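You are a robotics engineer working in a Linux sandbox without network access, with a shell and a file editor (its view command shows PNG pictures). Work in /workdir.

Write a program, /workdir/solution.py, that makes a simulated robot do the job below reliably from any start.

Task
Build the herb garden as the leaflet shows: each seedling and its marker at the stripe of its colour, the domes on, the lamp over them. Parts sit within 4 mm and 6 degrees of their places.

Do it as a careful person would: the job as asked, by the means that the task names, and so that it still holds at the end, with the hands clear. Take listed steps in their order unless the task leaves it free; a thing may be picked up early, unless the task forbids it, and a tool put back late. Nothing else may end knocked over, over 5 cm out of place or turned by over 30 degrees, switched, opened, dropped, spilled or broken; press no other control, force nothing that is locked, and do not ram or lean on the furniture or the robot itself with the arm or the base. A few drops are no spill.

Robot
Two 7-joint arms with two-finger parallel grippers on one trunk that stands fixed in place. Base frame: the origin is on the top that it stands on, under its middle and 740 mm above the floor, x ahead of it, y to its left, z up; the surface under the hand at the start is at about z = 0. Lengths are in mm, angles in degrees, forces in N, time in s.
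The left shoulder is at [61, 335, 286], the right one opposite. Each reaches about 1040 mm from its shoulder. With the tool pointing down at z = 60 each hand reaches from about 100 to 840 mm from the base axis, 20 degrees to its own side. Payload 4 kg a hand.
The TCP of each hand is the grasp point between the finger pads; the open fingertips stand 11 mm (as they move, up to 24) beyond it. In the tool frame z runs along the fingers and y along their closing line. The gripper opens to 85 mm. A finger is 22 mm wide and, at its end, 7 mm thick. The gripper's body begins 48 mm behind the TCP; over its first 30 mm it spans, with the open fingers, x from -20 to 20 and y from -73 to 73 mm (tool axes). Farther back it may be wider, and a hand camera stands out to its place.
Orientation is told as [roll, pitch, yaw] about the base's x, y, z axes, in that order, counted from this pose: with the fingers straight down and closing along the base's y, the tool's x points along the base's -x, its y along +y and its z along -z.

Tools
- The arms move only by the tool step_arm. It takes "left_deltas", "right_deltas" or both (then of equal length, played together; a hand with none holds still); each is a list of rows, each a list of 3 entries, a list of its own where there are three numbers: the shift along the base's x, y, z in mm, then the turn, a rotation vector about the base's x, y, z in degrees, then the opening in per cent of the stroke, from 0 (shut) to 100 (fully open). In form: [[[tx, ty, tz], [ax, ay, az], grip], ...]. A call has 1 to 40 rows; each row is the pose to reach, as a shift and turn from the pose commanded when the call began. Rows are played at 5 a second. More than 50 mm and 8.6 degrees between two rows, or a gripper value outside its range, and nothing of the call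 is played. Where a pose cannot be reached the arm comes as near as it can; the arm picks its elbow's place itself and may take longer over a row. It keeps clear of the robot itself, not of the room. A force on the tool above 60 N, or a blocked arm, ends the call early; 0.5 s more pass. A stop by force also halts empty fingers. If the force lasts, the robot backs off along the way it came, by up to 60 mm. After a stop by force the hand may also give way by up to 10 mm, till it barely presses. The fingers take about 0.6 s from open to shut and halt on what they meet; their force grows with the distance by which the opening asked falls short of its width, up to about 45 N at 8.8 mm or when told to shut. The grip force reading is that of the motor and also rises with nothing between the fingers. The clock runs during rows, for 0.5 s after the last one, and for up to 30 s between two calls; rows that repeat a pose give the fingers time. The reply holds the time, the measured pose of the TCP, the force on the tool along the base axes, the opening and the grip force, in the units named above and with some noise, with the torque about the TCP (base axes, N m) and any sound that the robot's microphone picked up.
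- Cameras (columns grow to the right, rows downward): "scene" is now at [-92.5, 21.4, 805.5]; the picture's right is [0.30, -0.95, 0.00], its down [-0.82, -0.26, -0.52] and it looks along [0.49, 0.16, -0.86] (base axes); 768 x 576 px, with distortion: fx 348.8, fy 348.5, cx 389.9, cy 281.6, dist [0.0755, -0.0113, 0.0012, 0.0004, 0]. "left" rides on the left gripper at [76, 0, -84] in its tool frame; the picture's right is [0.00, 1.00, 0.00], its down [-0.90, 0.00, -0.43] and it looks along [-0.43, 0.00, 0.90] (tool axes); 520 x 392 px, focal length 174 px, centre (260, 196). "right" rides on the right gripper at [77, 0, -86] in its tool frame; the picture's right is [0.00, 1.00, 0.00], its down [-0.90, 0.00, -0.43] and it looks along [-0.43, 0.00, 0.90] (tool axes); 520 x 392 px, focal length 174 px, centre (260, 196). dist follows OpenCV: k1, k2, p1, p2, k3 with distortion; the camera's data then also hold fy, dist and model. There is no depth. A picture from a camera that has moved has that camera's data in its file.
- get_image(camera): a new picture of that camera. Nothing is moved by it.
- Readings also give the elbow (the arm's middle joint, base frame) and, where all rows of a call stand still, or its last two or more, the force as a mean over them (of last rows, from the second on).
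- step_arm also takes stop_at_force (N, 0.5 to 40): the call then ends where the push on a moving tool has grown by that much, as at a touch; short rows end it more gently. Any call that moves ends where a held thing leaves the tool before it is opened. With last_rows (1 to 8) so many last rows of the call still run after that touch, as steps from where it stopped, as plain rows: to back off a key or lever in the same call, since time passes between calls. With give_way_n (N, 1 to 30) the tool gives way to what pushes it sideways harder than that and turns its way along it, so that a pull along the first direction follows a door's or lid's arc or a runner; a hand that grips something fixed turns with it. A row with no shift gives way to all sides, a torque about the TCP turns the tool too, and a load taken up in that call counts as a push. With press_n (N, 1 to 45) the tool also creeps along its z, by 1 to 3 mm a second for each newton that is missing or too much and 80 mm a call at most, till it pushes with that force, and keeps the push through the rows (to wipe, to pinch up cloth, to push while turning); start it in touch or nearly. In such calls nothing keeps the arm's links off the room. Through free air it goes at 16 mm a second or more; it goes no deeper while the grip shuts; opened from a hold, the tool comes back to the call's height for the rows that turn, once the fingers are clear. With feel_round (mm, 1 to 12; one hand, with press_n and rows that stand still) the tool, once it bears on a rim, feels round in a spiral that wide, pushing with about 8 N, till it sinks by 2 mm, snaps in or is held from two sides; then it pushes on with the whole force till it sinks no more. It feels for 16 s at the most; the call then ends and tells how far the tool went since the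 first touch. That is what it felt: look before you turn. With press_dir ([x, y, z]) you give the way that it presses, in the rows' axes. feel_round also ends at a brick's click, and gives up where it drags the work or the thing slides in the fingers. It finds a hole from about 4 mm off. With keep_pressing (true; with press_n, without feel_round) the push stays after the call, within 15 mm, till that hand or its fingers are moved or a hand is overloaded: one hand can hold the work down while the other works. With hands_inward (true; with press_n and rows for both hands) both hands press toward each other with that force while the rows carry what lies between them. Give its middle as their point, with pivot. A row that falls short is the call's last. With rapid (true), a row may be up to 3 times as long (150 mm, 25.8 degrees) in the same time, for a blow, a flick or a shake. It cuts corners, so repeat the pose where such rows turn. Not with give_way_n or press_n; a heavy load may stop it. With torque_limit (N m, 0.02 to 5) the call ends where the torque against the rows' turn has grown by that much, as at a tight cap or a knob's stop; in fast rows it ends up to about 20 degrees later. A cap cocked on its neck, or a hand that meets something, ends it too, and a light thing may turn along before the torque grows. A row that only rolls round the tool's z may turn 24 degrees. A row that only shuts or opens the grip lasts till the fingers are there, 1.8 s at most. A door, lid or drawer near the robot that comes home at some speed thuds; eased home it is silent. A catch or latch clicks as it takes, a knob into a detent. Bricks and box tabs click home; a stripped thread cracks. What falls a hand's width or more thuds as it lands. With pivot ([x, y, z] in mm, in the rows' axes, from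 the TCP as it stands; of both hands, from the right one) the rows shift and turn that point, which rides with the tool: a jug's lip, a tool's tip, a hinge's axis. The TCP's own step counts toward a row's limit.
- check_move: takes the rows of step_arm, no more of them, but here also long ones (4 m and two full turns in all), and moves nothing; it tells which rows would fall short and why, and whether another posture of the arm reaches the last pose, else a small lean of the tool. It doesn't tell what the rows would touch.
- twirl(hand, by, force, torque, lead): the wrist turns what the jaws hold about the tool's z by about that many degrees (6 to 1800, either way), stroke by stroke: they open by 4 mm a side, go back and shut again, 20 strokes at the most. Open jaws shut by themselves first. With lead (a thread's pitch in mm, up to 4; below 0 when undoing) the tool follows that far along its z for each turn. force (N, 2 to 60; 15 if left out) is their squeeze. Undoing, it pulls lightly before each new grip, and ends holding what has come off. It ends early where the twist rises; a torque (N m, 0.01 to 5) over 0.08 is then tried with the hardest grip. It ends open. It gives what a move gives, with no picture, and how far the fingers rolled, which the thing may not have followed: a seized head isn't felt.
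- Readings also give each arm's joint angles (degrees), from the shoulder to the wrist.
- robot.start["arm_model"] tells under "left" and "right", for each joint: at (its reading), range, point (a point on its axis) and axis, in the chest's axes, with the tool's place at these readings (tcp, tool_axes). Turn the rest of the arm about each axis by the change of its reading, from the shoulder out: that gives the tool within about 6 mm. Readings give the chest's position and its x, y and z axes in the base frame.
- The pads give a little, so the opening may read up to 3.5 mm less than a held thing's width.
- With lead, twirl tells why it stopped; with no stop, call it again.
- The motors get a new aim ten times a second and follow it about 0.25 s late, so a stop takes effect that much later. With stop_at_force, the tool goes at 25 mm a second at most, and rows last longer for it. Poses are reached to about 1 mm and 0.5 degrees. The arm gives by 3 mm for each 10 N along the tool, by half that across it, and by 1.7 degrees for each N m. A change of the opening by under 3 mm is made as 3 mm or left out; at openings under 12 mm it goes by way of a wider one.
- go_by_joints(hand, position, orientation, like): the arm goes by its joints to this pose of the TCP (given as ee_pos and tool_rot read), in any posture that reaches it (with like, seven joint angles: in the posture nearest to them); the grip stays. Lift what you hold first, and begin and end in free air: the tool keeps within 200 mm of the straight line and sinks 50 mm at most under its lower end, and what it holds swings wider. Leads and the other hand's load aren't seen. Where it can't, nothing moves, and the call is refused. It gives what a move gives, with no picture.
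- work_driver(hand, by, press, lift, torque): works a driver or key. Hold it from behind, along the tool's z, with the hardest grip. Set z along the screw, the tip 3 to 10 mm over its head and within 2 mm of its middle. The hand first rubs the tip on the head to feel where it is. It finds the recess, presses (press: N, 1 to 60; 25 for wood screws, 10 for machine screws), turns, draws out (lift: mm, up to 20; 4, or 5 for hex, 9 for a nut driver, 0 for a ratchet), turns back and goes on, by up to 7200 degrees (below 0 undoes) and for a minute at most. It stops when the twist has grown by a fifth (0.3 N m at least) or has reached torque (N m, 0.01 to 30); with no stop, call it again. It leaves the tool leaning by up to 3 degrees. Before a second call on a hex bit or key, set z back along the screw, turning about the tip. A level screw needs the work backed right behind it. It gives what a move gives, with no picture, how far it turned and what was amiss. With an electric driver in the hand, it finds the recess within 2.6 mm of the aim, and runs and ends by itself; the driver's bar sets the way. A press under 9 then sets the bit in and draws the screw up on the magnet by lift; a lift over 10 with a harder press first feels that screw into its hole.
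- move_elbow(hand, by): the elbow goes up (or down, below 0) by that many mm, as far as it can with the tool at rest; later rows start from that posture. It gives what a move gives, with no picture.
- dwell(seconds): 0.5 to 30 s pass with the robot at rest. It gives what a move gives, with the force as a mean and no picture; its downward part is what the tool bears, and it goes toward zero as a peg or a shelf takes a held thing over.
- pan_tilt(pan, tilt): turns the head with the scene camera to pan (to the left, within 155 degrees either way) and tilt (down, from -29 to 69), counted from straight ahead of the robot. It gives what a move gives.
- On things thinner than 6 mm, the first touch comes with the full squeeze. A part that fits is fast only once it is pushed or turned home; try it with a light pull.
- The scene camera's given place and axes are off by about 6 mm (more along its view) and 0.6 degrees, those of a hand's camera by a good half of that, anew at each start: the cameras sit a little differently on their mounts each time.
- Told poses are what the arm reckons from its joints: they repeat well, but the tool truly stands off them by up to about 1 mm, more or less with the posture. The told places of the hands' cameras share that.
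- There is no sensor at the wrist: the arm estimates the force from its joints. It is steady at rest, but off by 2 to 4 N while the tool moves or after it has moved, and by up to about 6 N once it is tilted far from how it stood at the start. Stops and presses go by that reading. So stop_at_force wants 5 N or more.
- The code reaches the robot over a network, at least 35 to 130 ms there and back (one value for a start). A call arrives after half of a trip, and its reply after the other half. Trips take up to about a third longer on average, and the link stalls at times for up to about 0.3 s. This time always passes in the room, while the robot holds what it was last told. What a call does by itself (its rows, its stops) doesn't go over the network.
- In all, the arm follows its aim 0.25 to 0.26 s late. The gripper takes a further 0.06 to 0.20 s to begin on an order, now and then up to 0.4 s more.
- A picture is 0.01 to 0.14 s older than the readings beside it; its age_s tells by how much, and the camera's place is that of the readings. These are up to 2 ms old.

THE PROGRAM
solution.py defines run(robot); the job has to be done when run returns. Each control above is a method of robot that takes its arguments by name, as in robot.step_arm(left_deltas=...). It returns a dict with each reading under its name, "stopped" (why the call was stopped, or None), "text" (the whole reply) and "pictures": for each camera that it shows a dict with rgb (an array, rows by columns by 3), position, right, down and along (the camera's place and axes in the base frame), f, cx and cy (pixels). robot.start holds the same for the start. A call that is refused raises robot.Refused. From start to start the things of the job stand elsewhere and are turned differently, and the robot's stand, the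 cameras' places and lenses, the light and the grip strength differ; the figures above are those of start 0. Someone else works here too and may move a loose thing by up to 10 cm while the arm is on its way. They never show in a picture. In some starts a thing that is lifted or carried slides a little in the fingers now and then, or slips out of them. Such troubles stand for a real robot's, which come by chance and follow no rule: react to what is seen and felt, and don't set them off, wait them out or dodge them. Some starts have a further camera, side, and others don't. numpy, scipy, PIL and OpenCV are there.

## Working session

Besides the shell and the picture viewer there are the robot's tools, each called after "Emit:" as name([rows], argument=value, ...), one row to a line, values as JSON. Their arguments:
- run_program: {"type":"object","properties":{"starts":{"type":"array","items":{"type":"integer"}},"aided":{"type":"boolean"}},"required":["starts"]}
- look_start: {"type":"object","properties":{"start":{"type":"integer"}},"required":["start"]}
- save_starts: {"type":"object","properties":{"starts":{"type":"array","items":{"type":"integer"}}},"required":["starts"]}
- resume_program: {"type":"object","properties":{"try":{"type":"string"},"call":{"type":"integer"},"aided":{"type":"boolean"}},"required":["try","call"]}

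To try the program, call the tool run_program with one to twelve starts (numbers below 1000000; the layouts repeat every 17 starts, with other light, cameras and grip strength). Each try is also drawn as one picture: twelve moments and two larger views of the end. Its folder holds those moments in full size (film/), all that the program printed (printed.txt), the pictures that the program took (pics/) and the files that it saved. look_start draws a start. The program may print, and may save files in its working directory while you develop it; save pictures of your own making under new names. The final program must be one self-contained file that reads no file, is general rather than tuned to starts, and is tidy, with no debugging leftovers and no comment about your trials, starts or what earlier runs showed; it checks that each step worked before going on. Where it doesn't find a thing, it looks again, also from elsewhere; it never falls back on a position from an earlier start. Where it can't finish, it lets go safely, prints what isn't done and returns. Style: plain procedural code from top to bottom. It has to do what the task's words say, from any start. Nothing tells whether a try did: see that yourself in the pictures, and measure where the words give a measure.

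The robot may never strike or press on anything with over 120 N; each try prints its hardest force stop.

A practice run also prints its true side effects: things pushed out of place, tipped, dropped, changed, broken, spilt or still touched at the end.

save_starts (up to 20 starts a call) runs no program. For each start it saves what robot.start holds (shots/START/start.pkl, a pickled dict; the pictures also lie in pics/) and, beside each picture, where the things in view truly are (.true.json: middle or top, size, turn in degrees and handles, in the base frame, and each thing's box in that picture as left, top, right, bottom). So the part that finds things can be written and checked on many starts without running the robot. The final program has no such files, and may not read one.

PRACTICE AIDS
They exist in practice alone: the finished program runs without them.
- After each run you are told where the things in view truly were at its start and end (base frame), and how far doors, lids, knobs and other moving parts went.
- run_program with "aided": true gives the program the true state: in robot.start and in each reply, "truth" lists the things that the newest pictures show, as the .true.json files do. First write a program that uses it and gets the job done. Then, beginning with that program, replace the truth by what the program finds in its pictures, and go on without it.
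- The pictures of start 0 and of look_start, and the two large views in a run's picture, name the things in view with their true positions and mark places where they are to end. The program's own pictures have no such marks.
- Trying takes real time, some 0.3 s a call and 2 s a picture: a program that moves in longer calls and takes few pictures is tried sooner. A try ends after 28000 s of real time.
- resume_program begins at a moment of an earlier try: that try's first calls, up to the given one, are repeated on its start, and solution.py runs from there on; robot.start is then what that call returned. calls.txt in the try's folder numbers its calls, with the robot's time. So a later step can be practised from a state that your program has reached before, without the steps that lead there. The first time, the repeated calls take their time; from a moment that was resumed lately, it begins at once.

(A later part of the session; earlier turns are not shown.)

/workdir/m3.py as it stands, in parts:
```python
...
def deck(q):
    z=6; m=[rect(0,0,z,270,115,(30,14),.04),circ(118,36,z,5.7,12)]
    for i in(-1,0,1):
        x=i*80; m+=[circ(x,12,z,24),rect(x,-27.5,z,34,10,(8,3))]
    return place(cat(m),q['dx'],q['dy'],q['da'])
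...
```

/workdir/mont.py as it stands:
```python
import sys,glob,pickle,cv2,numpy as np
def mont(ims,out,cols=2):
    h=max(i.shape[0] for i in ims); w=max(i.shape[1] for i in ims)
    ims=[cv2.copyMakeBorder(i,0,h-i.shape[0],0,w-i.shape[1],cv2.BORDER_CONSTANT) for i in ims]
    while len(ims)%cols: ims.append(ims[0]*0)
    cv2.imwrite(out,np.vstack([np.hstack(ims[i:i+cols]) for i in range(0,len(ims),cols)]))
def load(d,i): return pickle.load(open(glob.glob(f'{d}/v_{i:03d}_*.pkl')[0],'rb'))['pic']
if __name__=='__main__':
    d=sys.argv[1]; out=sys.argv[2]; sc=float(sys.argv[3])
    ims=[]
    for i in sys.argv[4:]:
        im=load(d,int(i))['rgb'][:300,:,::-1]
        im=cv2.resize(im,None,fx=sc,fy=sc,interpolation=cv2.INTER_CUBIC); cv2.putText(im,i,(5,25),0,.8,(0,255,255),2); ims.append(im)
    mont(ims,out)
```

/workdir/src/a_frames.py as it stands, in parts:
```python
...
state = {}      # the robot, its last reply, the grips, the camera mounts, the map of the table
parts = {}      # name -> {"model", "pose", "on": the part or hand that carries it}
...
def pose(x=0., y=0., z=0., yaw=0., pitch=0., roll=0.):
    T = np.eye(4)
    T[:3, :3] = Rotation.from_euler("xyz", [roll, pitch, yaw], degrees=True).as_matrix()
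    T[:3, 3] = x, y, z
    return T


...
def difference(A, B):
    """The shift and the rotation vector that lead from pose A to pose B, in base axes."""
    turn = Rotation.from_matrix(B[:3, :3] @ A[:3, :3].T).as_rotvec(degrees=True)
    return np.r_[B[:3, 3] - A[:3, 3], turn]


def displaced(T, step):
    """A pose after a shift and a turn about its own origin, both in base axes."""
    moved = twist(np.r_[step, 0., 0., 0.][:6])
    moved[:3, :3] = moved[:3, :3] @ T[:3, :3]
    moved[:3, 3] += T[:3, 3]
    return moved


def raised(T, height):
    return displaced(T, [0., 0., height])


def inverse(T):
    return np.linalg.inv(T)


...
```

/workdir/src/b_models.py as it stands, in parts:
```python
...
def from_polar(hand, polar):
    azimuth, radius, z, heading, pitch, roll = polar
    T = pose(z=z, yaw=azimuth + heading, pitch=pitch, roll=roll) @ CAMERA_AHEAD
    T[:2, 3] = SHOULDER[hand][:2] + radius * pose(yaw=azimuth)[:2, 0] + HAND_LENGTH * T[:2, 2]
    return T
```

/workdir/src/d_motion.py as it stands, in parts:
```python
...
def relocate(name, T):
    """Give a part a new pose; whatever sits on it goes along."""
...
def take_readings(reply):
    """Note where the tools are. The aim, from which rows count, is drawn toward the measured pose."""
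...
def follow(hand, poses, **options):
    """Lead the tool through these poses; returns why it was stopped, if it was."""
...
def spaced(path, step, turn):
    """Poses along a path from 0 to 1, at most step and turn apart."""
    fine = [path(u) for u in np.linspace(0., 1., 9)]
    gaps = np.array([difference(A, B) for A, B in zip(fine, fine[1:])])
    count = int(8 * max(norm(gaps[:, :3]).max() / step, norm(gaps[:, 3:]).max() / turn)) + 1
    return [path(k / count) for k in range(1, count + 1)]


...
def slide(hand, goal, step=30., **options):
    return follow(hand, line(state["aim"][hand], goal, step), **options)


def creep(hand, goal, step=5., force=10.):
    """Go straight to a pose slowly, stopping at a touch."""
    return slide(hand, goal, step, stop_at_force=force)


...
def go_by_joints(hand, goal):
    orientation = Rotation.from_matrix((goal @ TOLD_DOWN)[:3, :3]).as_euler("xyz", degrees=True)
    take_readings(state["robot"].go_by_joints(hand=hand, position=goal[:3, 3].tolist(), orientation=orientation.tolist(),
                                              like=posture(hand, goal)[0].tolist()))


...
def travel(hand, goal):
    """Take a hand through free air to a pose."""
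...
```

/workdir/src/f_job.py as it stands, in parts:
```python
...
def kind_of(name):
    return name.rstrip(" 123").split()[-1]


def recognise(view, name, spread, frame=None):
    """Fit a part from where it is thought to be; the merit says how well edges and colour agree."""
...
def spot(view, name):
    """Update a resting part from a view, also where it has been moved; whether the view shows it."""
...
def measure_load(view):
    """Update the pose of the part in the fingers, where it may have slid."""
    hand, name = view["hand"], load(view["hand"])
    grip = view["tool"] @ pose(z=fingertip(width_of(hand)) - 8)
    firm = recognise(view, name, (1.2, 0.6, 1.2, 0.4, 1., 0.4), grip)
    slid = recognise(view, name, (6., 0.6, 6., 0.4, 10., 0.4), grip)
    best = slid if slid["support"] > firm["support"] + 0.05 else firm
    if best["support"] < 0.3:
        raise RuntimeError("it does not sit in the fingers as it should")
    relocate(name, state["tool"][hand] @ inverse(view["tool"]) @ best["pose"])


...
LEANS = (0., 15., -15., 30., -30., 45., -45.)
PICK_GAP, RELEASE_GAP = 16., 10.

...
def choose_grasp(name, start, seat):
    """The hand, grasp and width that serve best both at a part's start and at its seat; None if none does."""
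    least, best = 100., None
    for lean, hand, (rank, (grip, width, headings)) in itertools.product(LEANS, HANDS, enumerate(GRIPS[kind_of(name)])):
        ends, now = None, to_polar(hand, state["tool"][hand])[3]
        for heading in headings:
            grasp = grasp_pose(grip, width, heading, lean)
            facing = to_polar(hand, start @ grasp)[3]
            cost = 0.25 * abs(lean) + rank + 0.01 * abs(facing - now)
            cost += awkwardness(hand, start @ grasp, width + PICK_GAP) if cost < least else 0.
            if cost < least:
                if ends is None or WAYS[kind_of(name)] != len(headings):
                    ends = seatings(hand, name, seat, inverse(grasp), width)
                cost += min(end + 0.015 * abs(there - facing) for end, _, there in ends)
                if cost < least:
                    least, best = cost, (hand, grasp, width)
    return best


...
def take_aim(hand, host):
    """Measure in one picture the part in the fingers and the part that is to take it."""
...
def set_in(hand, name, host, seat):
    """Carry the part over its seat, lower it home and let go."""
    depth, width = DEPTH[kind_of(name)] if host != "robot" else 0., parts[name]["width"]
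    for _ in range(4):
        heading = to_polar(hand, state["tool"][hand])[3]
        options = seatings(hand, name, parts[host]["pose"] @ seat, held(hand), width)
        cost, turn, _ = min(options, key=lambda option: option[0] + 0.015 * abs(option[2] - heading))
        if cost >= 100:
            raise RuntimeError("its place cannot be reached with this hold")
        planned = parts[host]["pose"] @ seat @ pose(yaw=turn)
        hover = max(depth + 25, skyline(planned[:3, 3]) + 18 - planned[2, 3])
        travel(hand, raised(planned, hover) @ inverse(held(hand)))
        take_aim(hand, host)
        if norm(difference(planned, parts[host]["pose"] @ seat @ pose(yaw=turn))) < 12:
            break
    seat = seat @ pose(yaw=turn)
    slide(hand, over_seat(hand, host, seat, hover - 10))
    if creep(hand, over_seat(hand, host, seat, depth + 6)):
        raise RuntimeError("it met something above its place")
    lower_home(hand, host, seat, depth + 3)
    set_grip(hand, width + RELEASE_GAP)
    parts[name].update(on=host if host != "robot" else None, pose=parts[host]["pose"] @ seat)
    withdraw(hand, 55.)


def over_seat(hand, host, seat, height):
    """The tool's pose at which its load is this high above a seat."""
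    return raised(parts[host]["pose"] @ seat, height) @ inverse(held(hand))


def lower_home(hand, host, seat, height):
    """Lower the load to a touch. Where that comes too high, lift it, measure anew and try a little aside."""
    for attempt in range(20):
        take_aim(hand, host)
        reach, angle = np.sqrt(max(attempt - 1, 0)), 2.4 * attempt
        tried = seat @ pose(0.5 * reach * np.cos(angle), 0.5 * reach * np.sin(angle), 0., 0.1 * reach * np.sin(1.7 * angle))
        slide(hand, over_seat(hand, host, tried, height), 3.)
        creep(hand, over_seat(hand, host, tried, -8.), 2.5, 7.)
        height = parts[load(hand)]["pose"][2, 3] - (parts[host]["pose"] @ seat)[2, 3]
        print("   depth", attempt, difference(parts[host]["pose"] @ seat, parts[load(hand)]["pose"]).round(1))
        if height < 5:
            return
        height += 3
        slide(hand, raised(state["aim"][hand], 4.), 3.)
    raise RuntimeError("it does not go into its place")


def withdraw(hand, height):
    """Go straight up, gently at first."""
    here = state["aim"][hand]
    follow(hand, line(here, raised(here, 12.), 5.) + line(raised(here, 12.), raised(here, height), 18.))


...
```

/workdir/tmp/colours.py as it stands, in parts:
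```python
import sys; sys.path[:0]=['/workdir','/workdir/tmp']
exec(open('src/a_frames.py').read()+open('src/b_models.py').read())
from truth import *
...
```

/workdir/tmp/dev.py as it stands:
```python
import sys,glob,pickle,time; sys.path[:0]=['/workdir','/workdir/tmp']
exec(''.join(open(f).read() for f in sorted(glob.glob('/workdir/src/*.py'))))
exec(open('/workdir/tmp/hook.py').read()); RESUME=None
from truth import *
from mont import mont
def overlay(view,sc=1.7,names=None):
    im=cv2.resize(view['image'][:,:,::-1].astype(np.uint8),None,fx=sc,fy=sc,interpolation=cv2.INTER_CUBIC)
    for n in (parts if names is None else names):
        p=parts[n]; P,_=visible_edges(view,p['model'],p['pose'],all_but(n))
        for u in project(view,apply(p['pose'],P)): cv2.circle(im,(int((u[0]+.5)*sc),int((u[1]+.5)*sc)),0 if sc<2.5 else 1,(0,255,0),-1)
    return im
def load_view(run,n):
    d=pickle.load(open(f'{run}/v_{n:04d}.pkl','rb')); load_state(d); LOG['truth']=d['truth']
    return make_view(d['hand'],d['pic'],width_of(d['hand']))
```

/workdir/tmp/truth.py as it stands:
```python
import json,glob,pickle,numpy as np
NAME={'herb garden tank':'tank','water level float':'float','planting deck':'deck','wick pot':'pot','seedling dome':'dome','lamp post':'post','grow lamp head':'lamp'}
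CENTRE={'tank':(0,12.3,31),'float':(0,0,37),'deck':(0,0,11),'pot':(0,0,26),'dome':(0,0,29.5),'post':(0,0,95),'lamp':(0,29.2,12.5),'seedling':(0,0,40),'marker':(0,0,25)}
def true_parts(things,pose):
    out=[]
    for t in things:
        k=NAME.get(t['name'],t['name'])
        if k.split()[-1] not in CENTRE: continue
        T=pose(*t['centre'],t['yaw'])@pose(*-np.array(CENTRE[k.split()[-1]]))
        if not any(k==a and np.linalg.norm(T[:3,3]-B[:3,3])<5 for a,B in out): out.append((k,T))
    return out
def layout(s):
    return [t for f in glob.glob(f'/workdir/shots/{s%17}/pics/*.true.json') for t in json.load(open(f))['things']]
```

View /workdir/tmp/a.png

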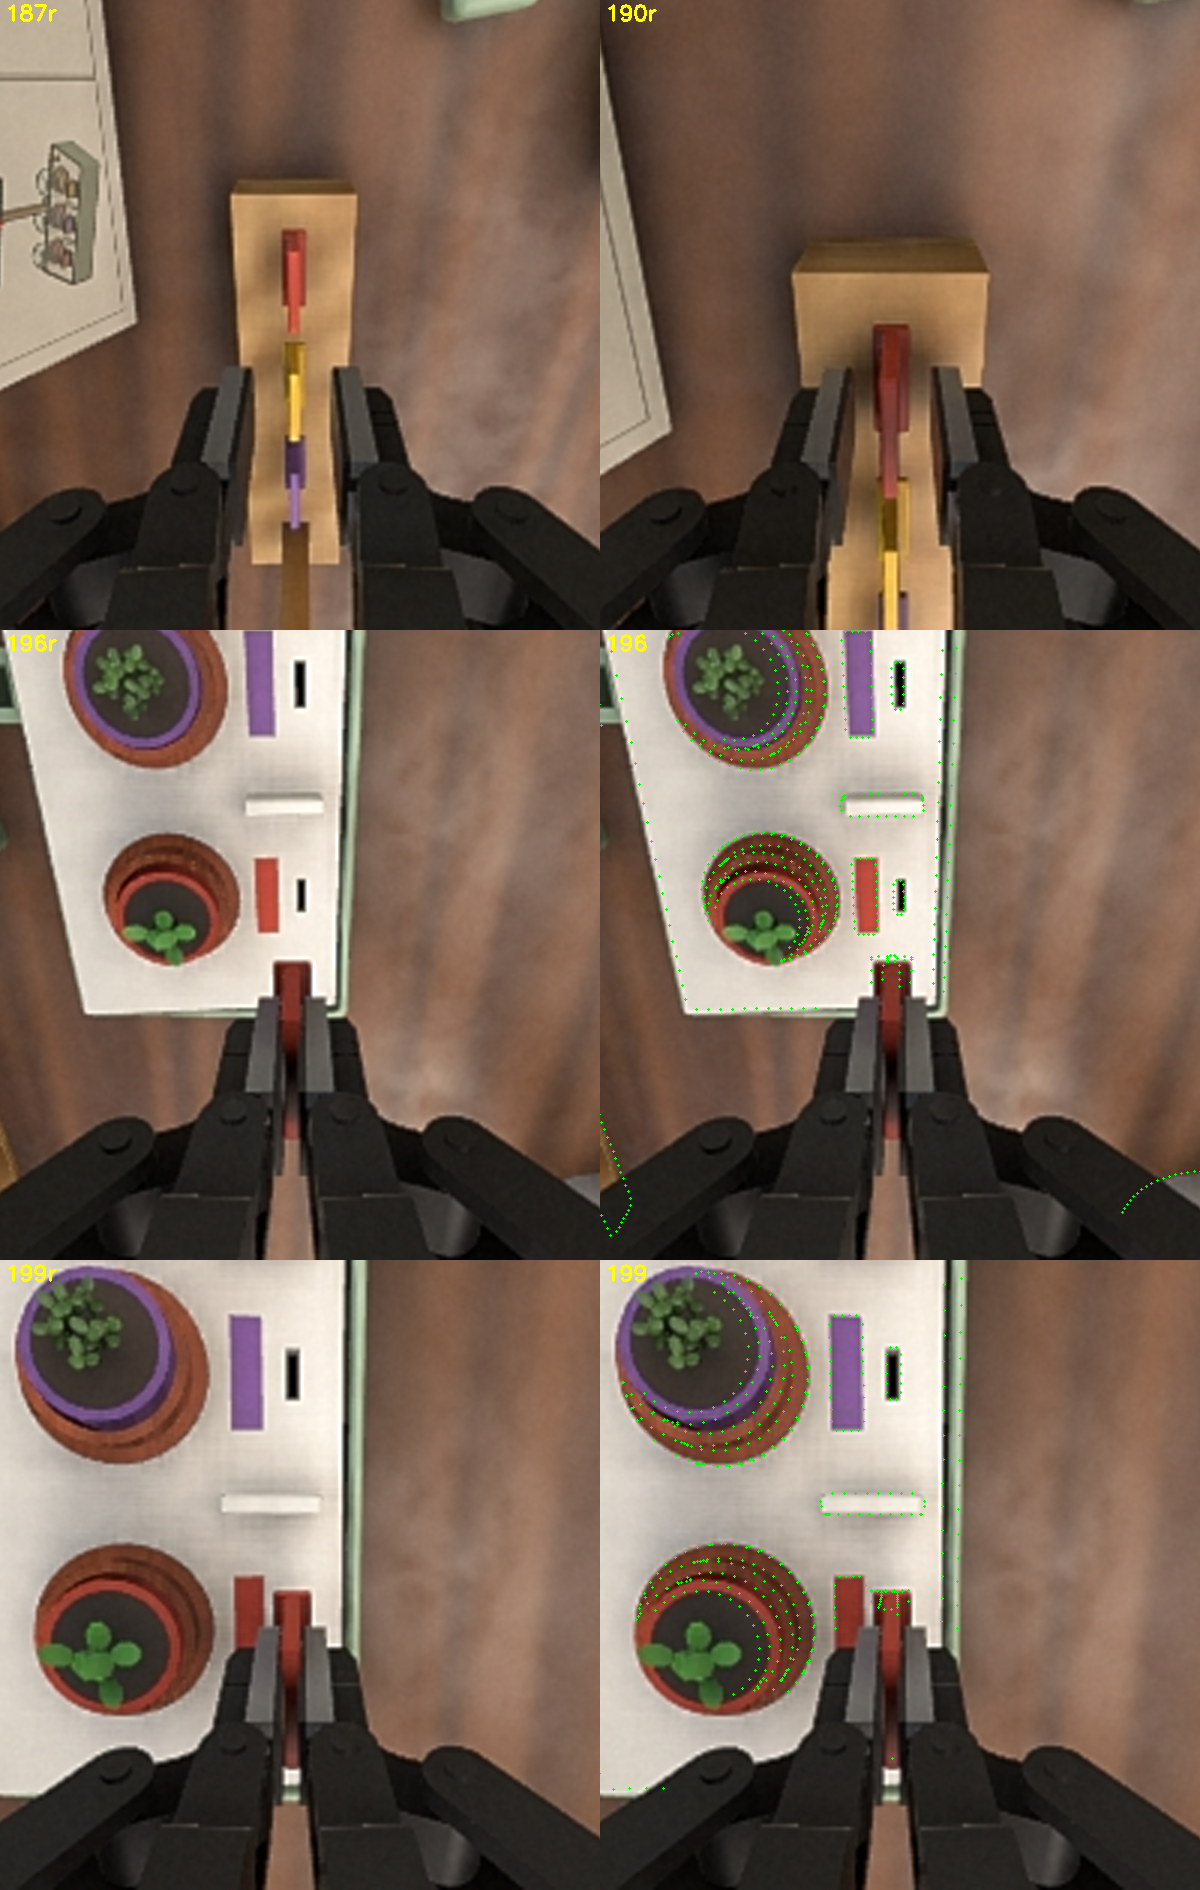

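```bash
cd /workdir && cat > tmp/t6.py <<'EOF'
exec(open('/workdir/tmp/dev.py').read())
ims=[]
for n,(x0,y0,x1,y1) in ((187,(235,155,285,215)),(190,(235,190,285,260)),(196,(235,190,285,260))):
    v=load_view('runs/011_start21',n)
    if n<196: spot(v,'basil marker')
    else: relocate('basil marker',recognise(v,'basil marker',(1.2, 0.6, 1.2, 0.4, 1., 0.4),v['tool']@pose(z=16))['pose'])
    v['image']=np.clip(v['image']*1.8,0,255)
    for names in ([],['basil marker']):
        ims.append(overlay(v,9,names)[y0*9:y1*9,x0*9:x1*9].copy())
mont(ims,'tmp/a.png',4)
EOF
python3 tmp/t6.py
```

```text
    rec basil marker sp3.0 m0.81 s0.97 n61 d[-0.3, -0.7, -0.1, -0.0, -0.0, 0.1]
    rec basil marker sp3.0 m0.80 s0.80 n86 d[-0.3, -0.5, 0.4, 0.0, -0.0, 0.2]
    rec basil marker sp1.2 m0.61 s0.61 n27 d[-0.2, 0.3, -0.2, 0.3, 0.0, 0.0]
```

View /workdir/tmp/a.png

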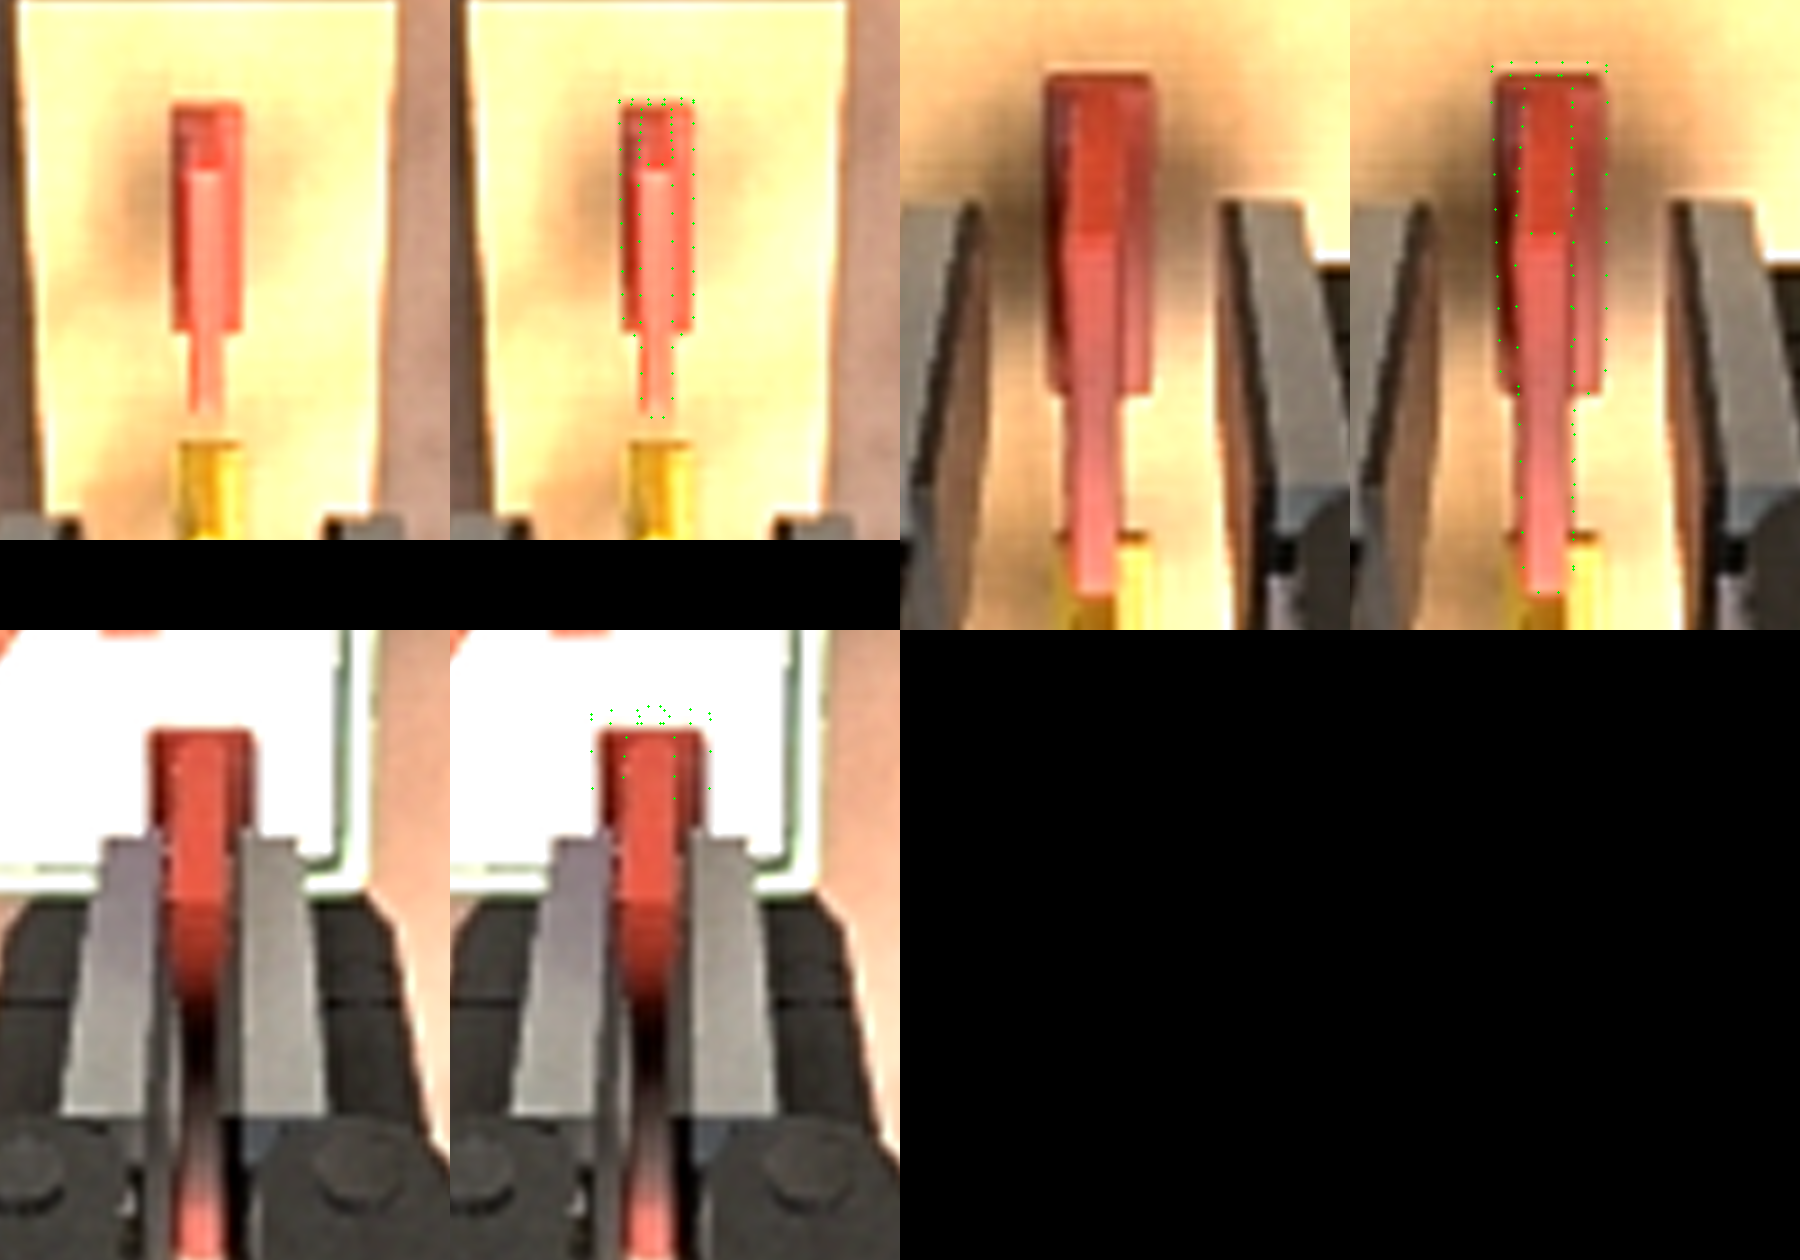

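```bash
cd /workdir && for r in runs/00[2-7]*; do echo $r $(ls $r | grep '^v_' | sed 's/.pkl//;s/^v_//' | tr '\n' ' '); done | cut -c1-900
```

```text
runs/002_start1
runs/003_start1 000_leaf 001_leaf 002_leaf 003_leaf 004_leaf 005_leaf 006_leaf 007_leaf 008_leaf 009_leaf 010_leaf 011_leaf 012_scene
runs/004_start1 000_deck 001_deck 002_deck 003_deck 004_rack 005_rack 006_post 007_float 008_tank 009_tank 010_tank 011_tank 012_tank 013_lamp 014_lamp 015_dome 016_dome 017_seed 018_seed 019_seed 020_pot 021_pot
runs/005_start1 000_g50 001_g20 002_g10 003_g5 004_g0 005_g7 006_g12 007_g30 008_g100
runs/006_start1 000_cal 001_cal 002_cal 003_cal 004_trunk 005_trunk 006_trunk 007_trunk 008_cal 009_cal 010_cal 011_cal 012_hand 013_hand 014_hand 015_hand 016_marker_grasp 017_marker 018_marker 019_marker 020_marker_held 021_float_grasp 022_float 023_float_held
runs/007_start1 000_pot_pre 001_pot_grasp 002_pot_held 003_pot 004_pot 005_seed_pre 006_seed_grasp 007_seed_held 008_seed 009_dome_pre 010_dome_grasp 011_dome_held 012_dome 013_dome 014_lamp_pre 015_lamp_grasp 016_lamp_held 017_lamp 018_lamp 019_marker_pre 020_marker_grasp 021_marker_held 022_marker 023_marker
```

```bash
cd /workdir && python3 - <<'EOF'
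from mont import *
ims=[]
for d,i in (('runs/007_start1',22),('runs/007_start1',23),('runs/006_start1',17),('runs/006_start1',18),('runs/006_start1',19),('runs/004_start1',4)):
    im=load(d,i)['rgb'][:300,:,::-1]; im=cv2.resize(im,None,fx=1.6,fy=1.6,interpolation=cv2.INTER_CUBIC); cv2.putText(im,str(i),(5,25),0,.8,(0,255,255),2); ims.append(im)
mont(ims,'tmp/a.png')
import pickle,glob
d=pickle.load(open(glob.glob('runs/007_start1/v_022*')[0],'rb')); print({k:(type(v) if k=='pic' else str(v)[:300]) for k,v in d.items()})
EOF
```

```text
{'pic': <class 'dict'>, 'read': '{\'stopped\': None, \'text\': "t: 141.4\\nleft_ee_pos: [545.0, 94.2, 334.7]\\nleft_tool_rot: [0.1, 0.1, 40.4]\\nleft_wrist_force: [-1.9, -0.2, -1.7]\\nleft_moment: [0.05, -0.45, 0.0]\\nleft_grip_width: 4.0\\nleft_gripper_force: 25.2\\nleft_joint angles: [19.9, 33.1, -12.3, 56.7, 6.6, 90.9, 109.5]\\nleft_elbow: '}
```

View /workdir/tmp/a.png

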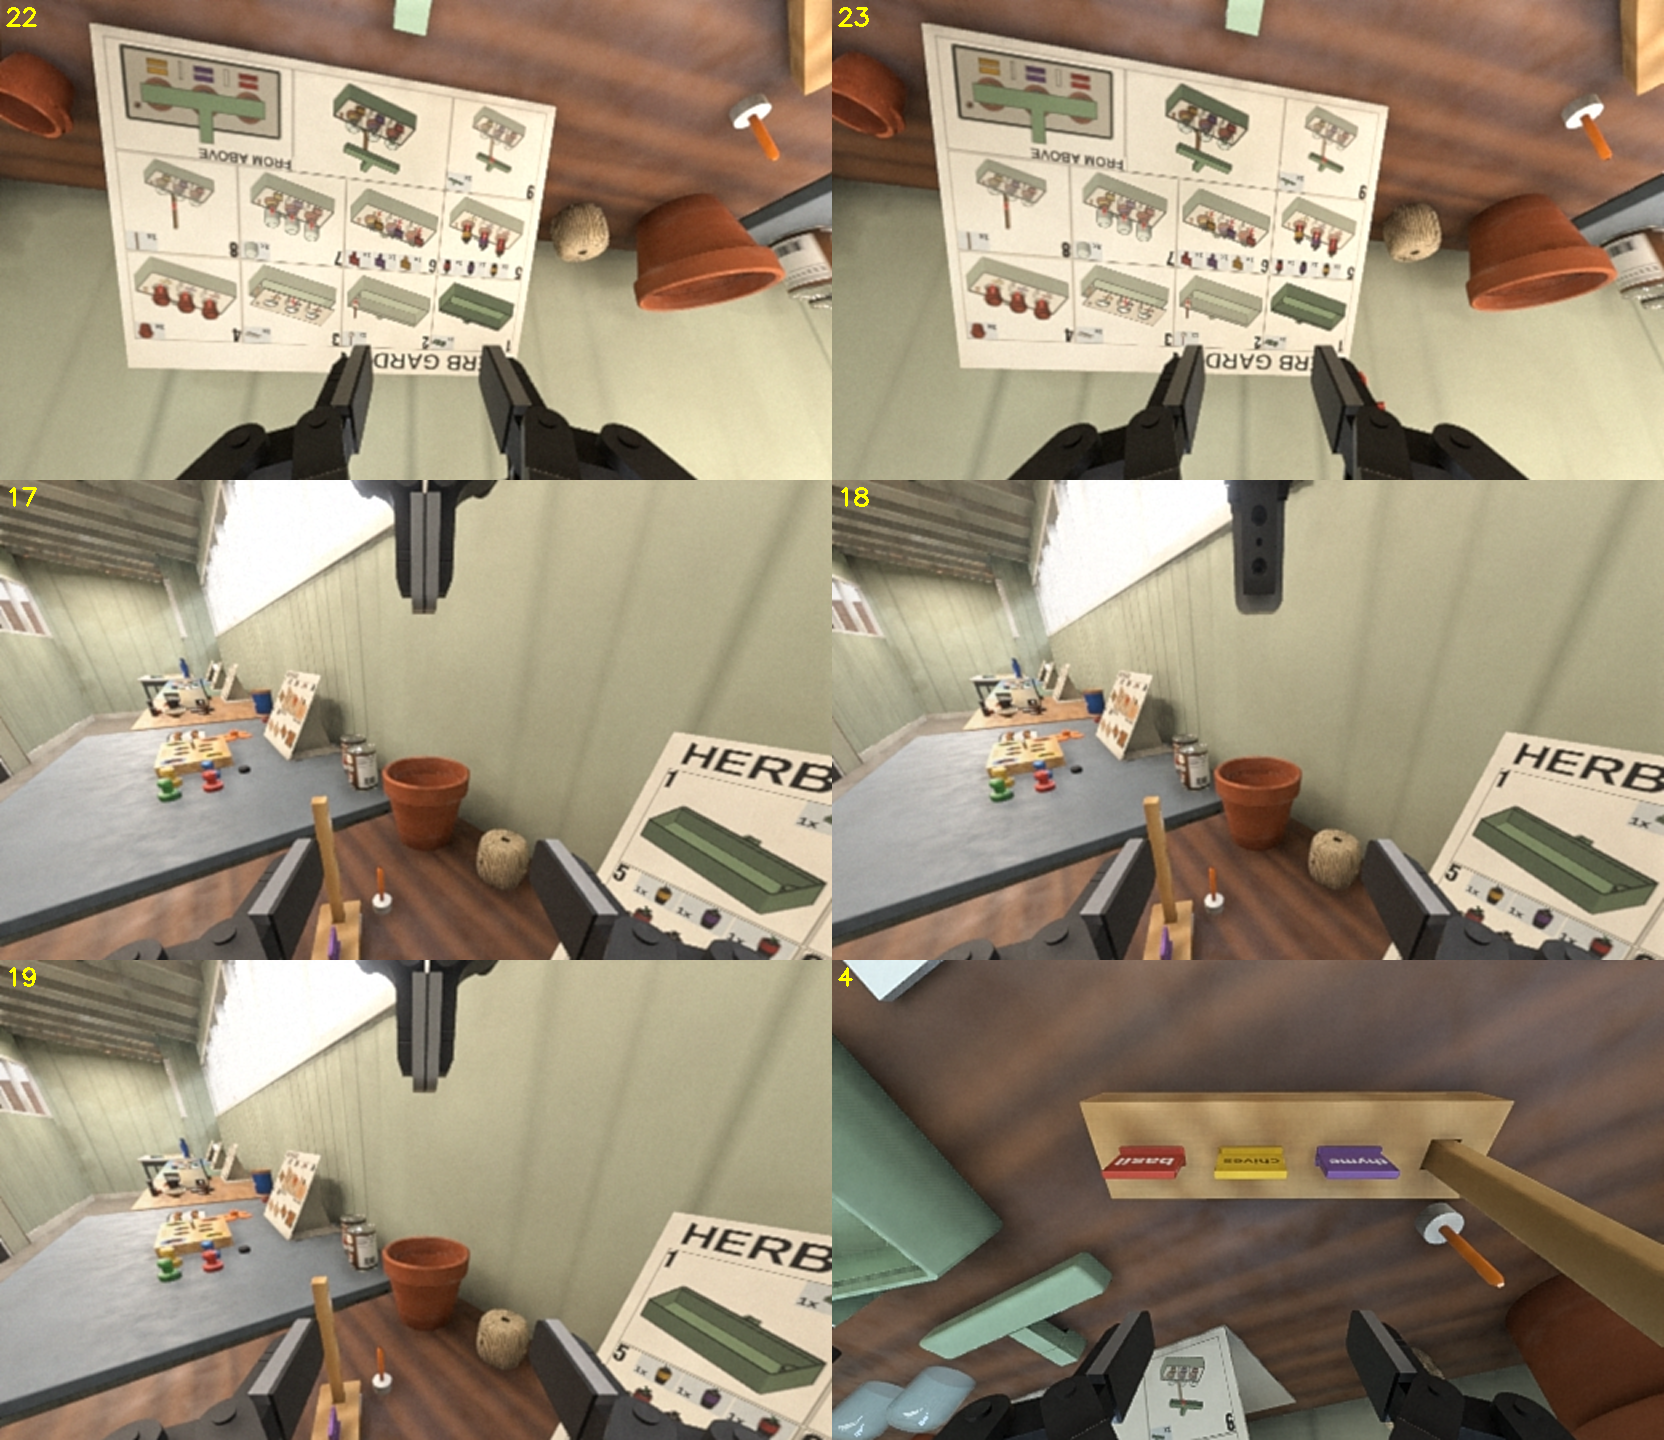

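```bash
cd /workdir && python3 - <<'EOF'
import pickle,glob
for i in (17,19):
    d=pickle.load(open(glob.glob(f'runs/006_start1/v_{i:03d}*')[0],'rb'))['read']
    print([d[k] for k in ('left_ee_pos','left_tool_rot','right_ee_pos','right_tool_rot','right_joint angles')])
EOF
```

```text
[[453.3, 224.2, 365.2], [-0.4, 1.3, 54.1], [407.1, 159.1, 249.3], [14.4, 89.5, -111.8], [97.9, 69.4, 63.1, 137.5, 175.4, 89.7, 123.2]]
[[454.1, 224.3, 365.7], [-0.4, 1.3, -126.0], [407.1, 159.1, 249.3], [13.7, 89.5, -112.4], [97.8, 69.4, 63.2, 137.5, 175.4, 89.7, 123.2]]
```

```bash
cd /workdir && cat > tmp/ed.py <<'EOF'
def sub(f,a,b):
    f='/workdir/src/'+f if '/' not in f else f
    s=open(f).read(); assert s.count(a)==1,(f,s.count(a),a); open(f,'w').write(s.replace(a,b))
def between(f,a,b,new):
    f='/workdir/src/'+f if '/' not in f else f
    s=open(f).read(); i=s.index(a); j=s.index(b,i) if b else len(s); open(f,'w').write(s[:i]+new+s[j:])
A,B,C,D,E,F='a_frames.py','b_models.py','c_vision.py','d_motion.py','e_survey.py','f_job.py'
EOF
python3 - <<'EOF'
exec(open('tmp/ed.py').read())
between(F,'def lower_home(','def withdraw(','''def corner_first(hand, host, seat):
    """Dip one corner of the deck into the tank, draw it against the walls and level the deck.

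    Returns the seat as it then lies.
    """
    corner = pose(-135., -57.5)
    for shift, z, pitch, roll in ((0., 18., 0., 0.), (2.5, 14., 0., 0.), (2.5, 4., -1.9, 4.5), (-1.3, 4., -1.9, 4.5),
                                  (-1.3, 4., -1.9, 0.), (-1.1, 4., 0., 0.)):
        tipped = seat @ corner @ pose(shift, shift, z, 0., pitch, roll) @ inverse(corner)
        goal = over_seat(hand, host, tipped, 0.)
        if follow(hand, spaced(lambda u: displaced(state["aim"][hand], u * difference(state["aim"][hand], goal)), 2.5, 1.),
                  stop_at_force=8.):
            return None
    return seat @ pose(-0.8, -0.8)


def lower_home(hand, host, seat, depth):
    """Lower the load to a touch. Where that comes too high, lift it, measure anew and try a little aside."""
    name = load(hand)
    for attempt in range(20):
        take_aim(hand, host)
        reach, angle = 0.5 * np.sqrt(max(attempt - 1, 0)), 2.4 * attempt
        tried = seat @ pose(reach * np.cos(angle), reach * np.sin(angle))
        slide(hand, over_seat(hand, host, tried, depth + 3), 3.)
        if name == "deck" and host == "tank":
            tried = corner_first(hand, host, tried)
        if tried is not None:
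            creep(hand, over_seat(hand, host, tried, -8.), 2.5, 7.)
        height = parts[name]["pose"][2, 3] - (parts[host]["pose"] @ seat)[2, 3]
        print("   depth", attempt, difference(parts[host]["pose"] @ seat, parts[name]["pose"]).round(1))
        if tried is not None and height < 5:
            return
        if 1.5 < abs(height - depth) < 8 and kind_of(name) in ("marker", "post"):
            sight = parts[name]["pose"][:3, 3] - (state["tool"][hand] @ inverse(state["tool_in_camera"][hand]))[:3, 3]
            relocate(name, displaced(parts[name]["pose"], sight * (depth - height) / sight[2]))
        slide(hand, raised(state["aim"][hand], max(depth - height, 0.) + 4), 4.)
    raise RuntimeError("it does not go into its place")


''')
sub(F,'lower_home(hand, host, seat, depth + 3)','lower_home(hand, host, seat, depth)')
sub(F,'''    best = slid if slid["support"] > firm["support"] + 0.05 else firm
''','''    best = slid if slid["support"] * slid["count"] > 1.15 * firm["support"] * firm["count"] + 2 else firm
''')
sub(F,'cost = 0.25 * abs(lean) + rank','cost = 0.25 * abs(lean - BEST_LEAN.get(kind_of(name), 0.)) + rank')
sub(F,'PICK_GAP, RELEASE_GAP =','BEST_LEAN = {"marker": 20.}      # lets the camera see the stem under the flange\nPICK_GAP, RELEASE_GAP =')
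EOF
cat > build.py <<'EOF'
import sys,glob,base64,zlib,pickle
src=''.join(open(f).read() for f in sorted(glob.glob('/workdir/src/*.py')))
args=sys.argv[1:]
if args!=['final']:
    src+=open('/workdir/tmp/hook.py').read()+'RESUME = None\n'
    for a in args:
        if a.endswith('.pkl'):
            raw=open(a,'rb').read(); print('resume at call',pickle.loads(raw)['calls'])
            src+='RESUME = pickle.loads(zlib.decompress(base64.b64decode(%r)))\n'%base64.b64encode(zlib.compress(raw)).decode()
        else: src+=open(a).read()
compile(src,'solution.py','exec'); open('/workdir/solution.py','w').write(src); print(len(src.splitlines()),'lines')
EOF
cat > tmp/exp1.py <<'EOF'
_leaflet = leaflet
def leaflet(herbs):
    return [s for s in _leaflet(herbs) if s[0] in ('float', 'deck', 'pot 1', 'basil marker', 'dome 1', 'post', 'lamp')]
_set_in = set_in
def set_in(hand, name, host, seat):
    if name == 'basil marker' and hand == 'left':
        r = state['robot']
        travel('right', from_polar('right', [0, 330, 330, -90, 0, 0]))
        slide(hand, raised(state['tool'][hand], 330 - state['tool'][hand][2, 3]))
        take_readings(r.go_by_joints(hand='left', position=[453., 224., 355.], orientation=[0., 0., 144.]))
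        take_readings(r.go_by_joints(hand='right', position=[400., 150., 270.], orientation=[14.4, 89.5, -111.8], like=[97.9, 69.4, 63.1, 137.5, 175.4, 89.7, 123.2]))
        r.get_image(camera='right'); r.get_image(camera='left')
        take_readings(r.go_by_joints(hand='left', position=[453., 224., 355.], orientation=[0., 0., 54.]))
        r.get_image(camera='right')
        slide('right', displaced(state['tool']['right'], [-60., -100., 40.]))
        go_by_joints('right', from_polar('right', [0, 330, 330, -90, 0, 0]))
        go_by_joints('left', from_polar('left', [0, 400, 330, 0, 0, 0]))
    _set_in(hand, name, host, seat)
EOF
python3 build.py runs/011_start21/s_deck.pkl tmp/exp1.py; sed -n 50,56p runs/011_start21/calls.txt | cut -c1-150
```

```text
resume at call 53
1535 lines
50 105.8 s step_arm
51 107.0 s step_arm
52 108.9 s step_arm
53 109.0 s get_image
54 114.0 s step_arm
55 114.1 s get_image
56 115.1 s step_arm
```

Emit:
resume_program(try="011_start21", call=53, aided=true)

```text
start 21: the program ran to its end; ended at 342 s after 149 calls; force stops 0; side effects: hg basil marker is still touched; picture: runs/012_start21/film.png
truly, at the start (base frame, mm): herb garden tank middle [327.0, -23.0, 31.0], turned -90.0 degrees; water level float middle [159.0, 59.0, 37.0], turned -168.0 degrees; planting deck middle [301.0, 350.0, 11.0], turned 109.0 degrees; wick pot middle [184.0, -118.0, 26.0], turned -97.0 degrees; basil seedling middle [371.0, -363.0, 40.0], turned 142.0 degrees; basil marker middle [511.0, 150.0, 33.0], turned -88.0 degrees; seedling dome middle [490.0, -263.0, 30.0], turned -100.0 degrees; wick pot middle [270.0, -287.0, 26.0], turned -116.0 degrees; thyme seedling middle [287.0, -550.0, 40.0], turned 92.0 degrees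; thyme marker middle [507.0, 254.0, 33.0], turned -88.0 degrees; seedling dome middle [651.0, -350.0, 30.0], turned 3.0 degrees; wick pot middle [306.0, -461.0, 26.0], turned 48.0 degrees; chives seedling middle [389.0, -211.0, 40.0], turned 180.0 degrees; chives marker middle [509.0, 202.0, 33.0], turned -88.0 degrees; seedling dome middle [594.0, -457.0, 30.0], turned -10.0 degrees; lamp post middle [505.0, 304.0, 101.0], turned -88.0 degrees
truly, at the end (base frame, mm): herb garden tank middle [327.0, -23.0, 31.0], turned -90.0 degrees; planting deck middle [316.0, -22.0, 63.0], turned -90.0 degrees; wick pot middle [184.0, -118.0, 26.0], turned -97.0 degrees; basil seedling middle [371.0, -363.0, 40.0], turned 142.0 degrees; basil marker middle [275.0, 87.0, 94.0], turned -91.0 degrees; seedling dome middle [490.0, -263.0, 30.0], turned -100.0 degrees; wick pot middle [328.0, 57.0, 46.0], turned -93.0 degrees; thyme seedling middle [287.0, -550.0, 40.0], turned 92.0 degrees; thyme marker middle [507.0, 254.0, 33.0], turned -88.0 degrees; seedling dome middle [651.0, -350.0, 30.0], turned 3.0 degrees; wick pot middle [306.0, -461.0, 26.0], turned 48.0 degrees; chives seedling middle [389.0, -211.0, 40.0], turned 180.0 degrees; chives marker middle [509.0, 202.0, 33.0], turned -88.0 degrees; seedling dome middle [594.0, -457.0, 30.0], turned -10.0 degrees; lamp post middle [505.0, 304.0, 101.0], turned -88.0 degrees; grow lamp head middle [493.0, -48.0, 13.0], turned -78.0 degrees
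   rec basil marker sp1.2 m0.41 s0.54 n55 d[-1.2, -0.1, 0.3, -0.6, 0.2, -0.2]
    rec basil marker sp6.0 m0.39 s0.57 n45 d[-1.2, -3.0, -3.0, -11.0, 0.2, -0.0]
    rec deck sp3.0 m0.77 s0.85 n150 d[-0.1, 0.3, 0.0, -0.0, 0.0, -0.0]
  #192 step l t329 n2 [273.0, 66.6, 110.9] [1.3, -42.2, 89.3] F[0.6, 0.0, 1.3] w4.0 q[54, 49, -19, 90, 25, 86, 7] 
  #193 step l t331 n14 [272.9, 66.7, 107.5] [1.3, -42.2, 89.3] F[0.3, -1.3, 3.3] w4.0 q[54, 49, -19, 90, 25, 86, 6] stopped in row 4 (left hand): the force on the tool changed by as much as was asked; the commanded pose now lies on the row's line, as far along as the tool got
   depth 17 [-0.2  2.  21.7 -0.3  0.  -0.1]
  #194 step l t332 n2 [273.0, 66.5, 111.4] [1.3, -42.2, 89.3] F[0.2, -0.7, 1.6] w4.0 q[54, 49, -19, 90, 25, 86, 7] 
  #195 picture left
    rec basil marker sp1.2 m0.45 s0.51 n44 d[-0.6, 0.9, 0.5, 0.1, 0.1, -0.2]
    rec basil marker sp6.0 m0.41 s0.54 n57 d[-0.2, -11.1, 0.2, -11.9, -0.0, 0.2]
    rec deck sp3.0 m0.77 s0.83 n141 d[0.1, 0.1, -0.1, 0.0, -0.1, -0.0]
  #196 step l t334 n5 [271.4, 63.6, 113.6] [1.7, -54.7, 89.2] F[1.3, -0.8, 2.2] w4.0 q[58, 57, -16, 81, 25, 99, 7] 
  #197 step l t336 n14 [271.4, 64.2, 101.2] [1.7, -54.7, 89.3] F[0.2, -0.5, 3.4] w4.0 q[59, 58, -16, 81, 26, 98, 6] stopped in row 8 (left hand): the force on the tool changed by as much as was asked; the commanded pose now lies on the row's line, as far along as the tool got
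   depth 18 [-1.4 -0.7 12.2  0.3 -0.   0.4]
  #198 step l t337 n4 [271.4, 63.9, 115.0] [1.7, -54.6, 89.3] F[0.5, -1.3, 1.2] w4.0 q[58, 57, -16, 81, 25, 99, 7] 
  #199 picture left
    rec basil marker sp1.2 m0.38 s0.38 n61 d[-0.5, -0.9, 0.2, -0.5, 0.0, 0.1]
    rec basil marker sp6.0 m0.35 s0.43 n50 d[-1.1, 6.5, -5.1, 6.9, 0.2, -0.2]
    rec deck sp3.0 m0.72 s0.79 n116 d[-0.2, -0.0, 0.1, -0.0, 0.1, 0.0]
  #200 step l t338 n2 [274.9, 65.2, 113.6] [1.7, -54.6, 88.7] F[1.5, -0.6, 2.3] w4.0 q[58, 57, -16, 81, 26, 99, 7] 
  #201 step l t341 n14 [275.0, 65.7, 101.2] [1.7, -54.7, 88.7] F[0.8, 0.0, 4.2] w4.0 q[58, 58, -16, 81, 26, 98, 7] stopped in row 8 (left hand): the force on the tool changed by as much as was asked; the commanded pose now lies on the row's line, as far along as the tool got
   depth 19 [ 2.6 -0.2 12.  -0.1 -0.1 -0.2]
  #202 step l t342 n4 [274.9, 65.0, 115.3] [1.7, -54.5, 88.7] F[0.9, -0.3, 2.4] w4.0 q[58, 57, -16, 81, 26, 99, 7] 
basil marker: it does not go into its place
Not done: the basil marker and all steps after it.
== end t 342 wall 615
```

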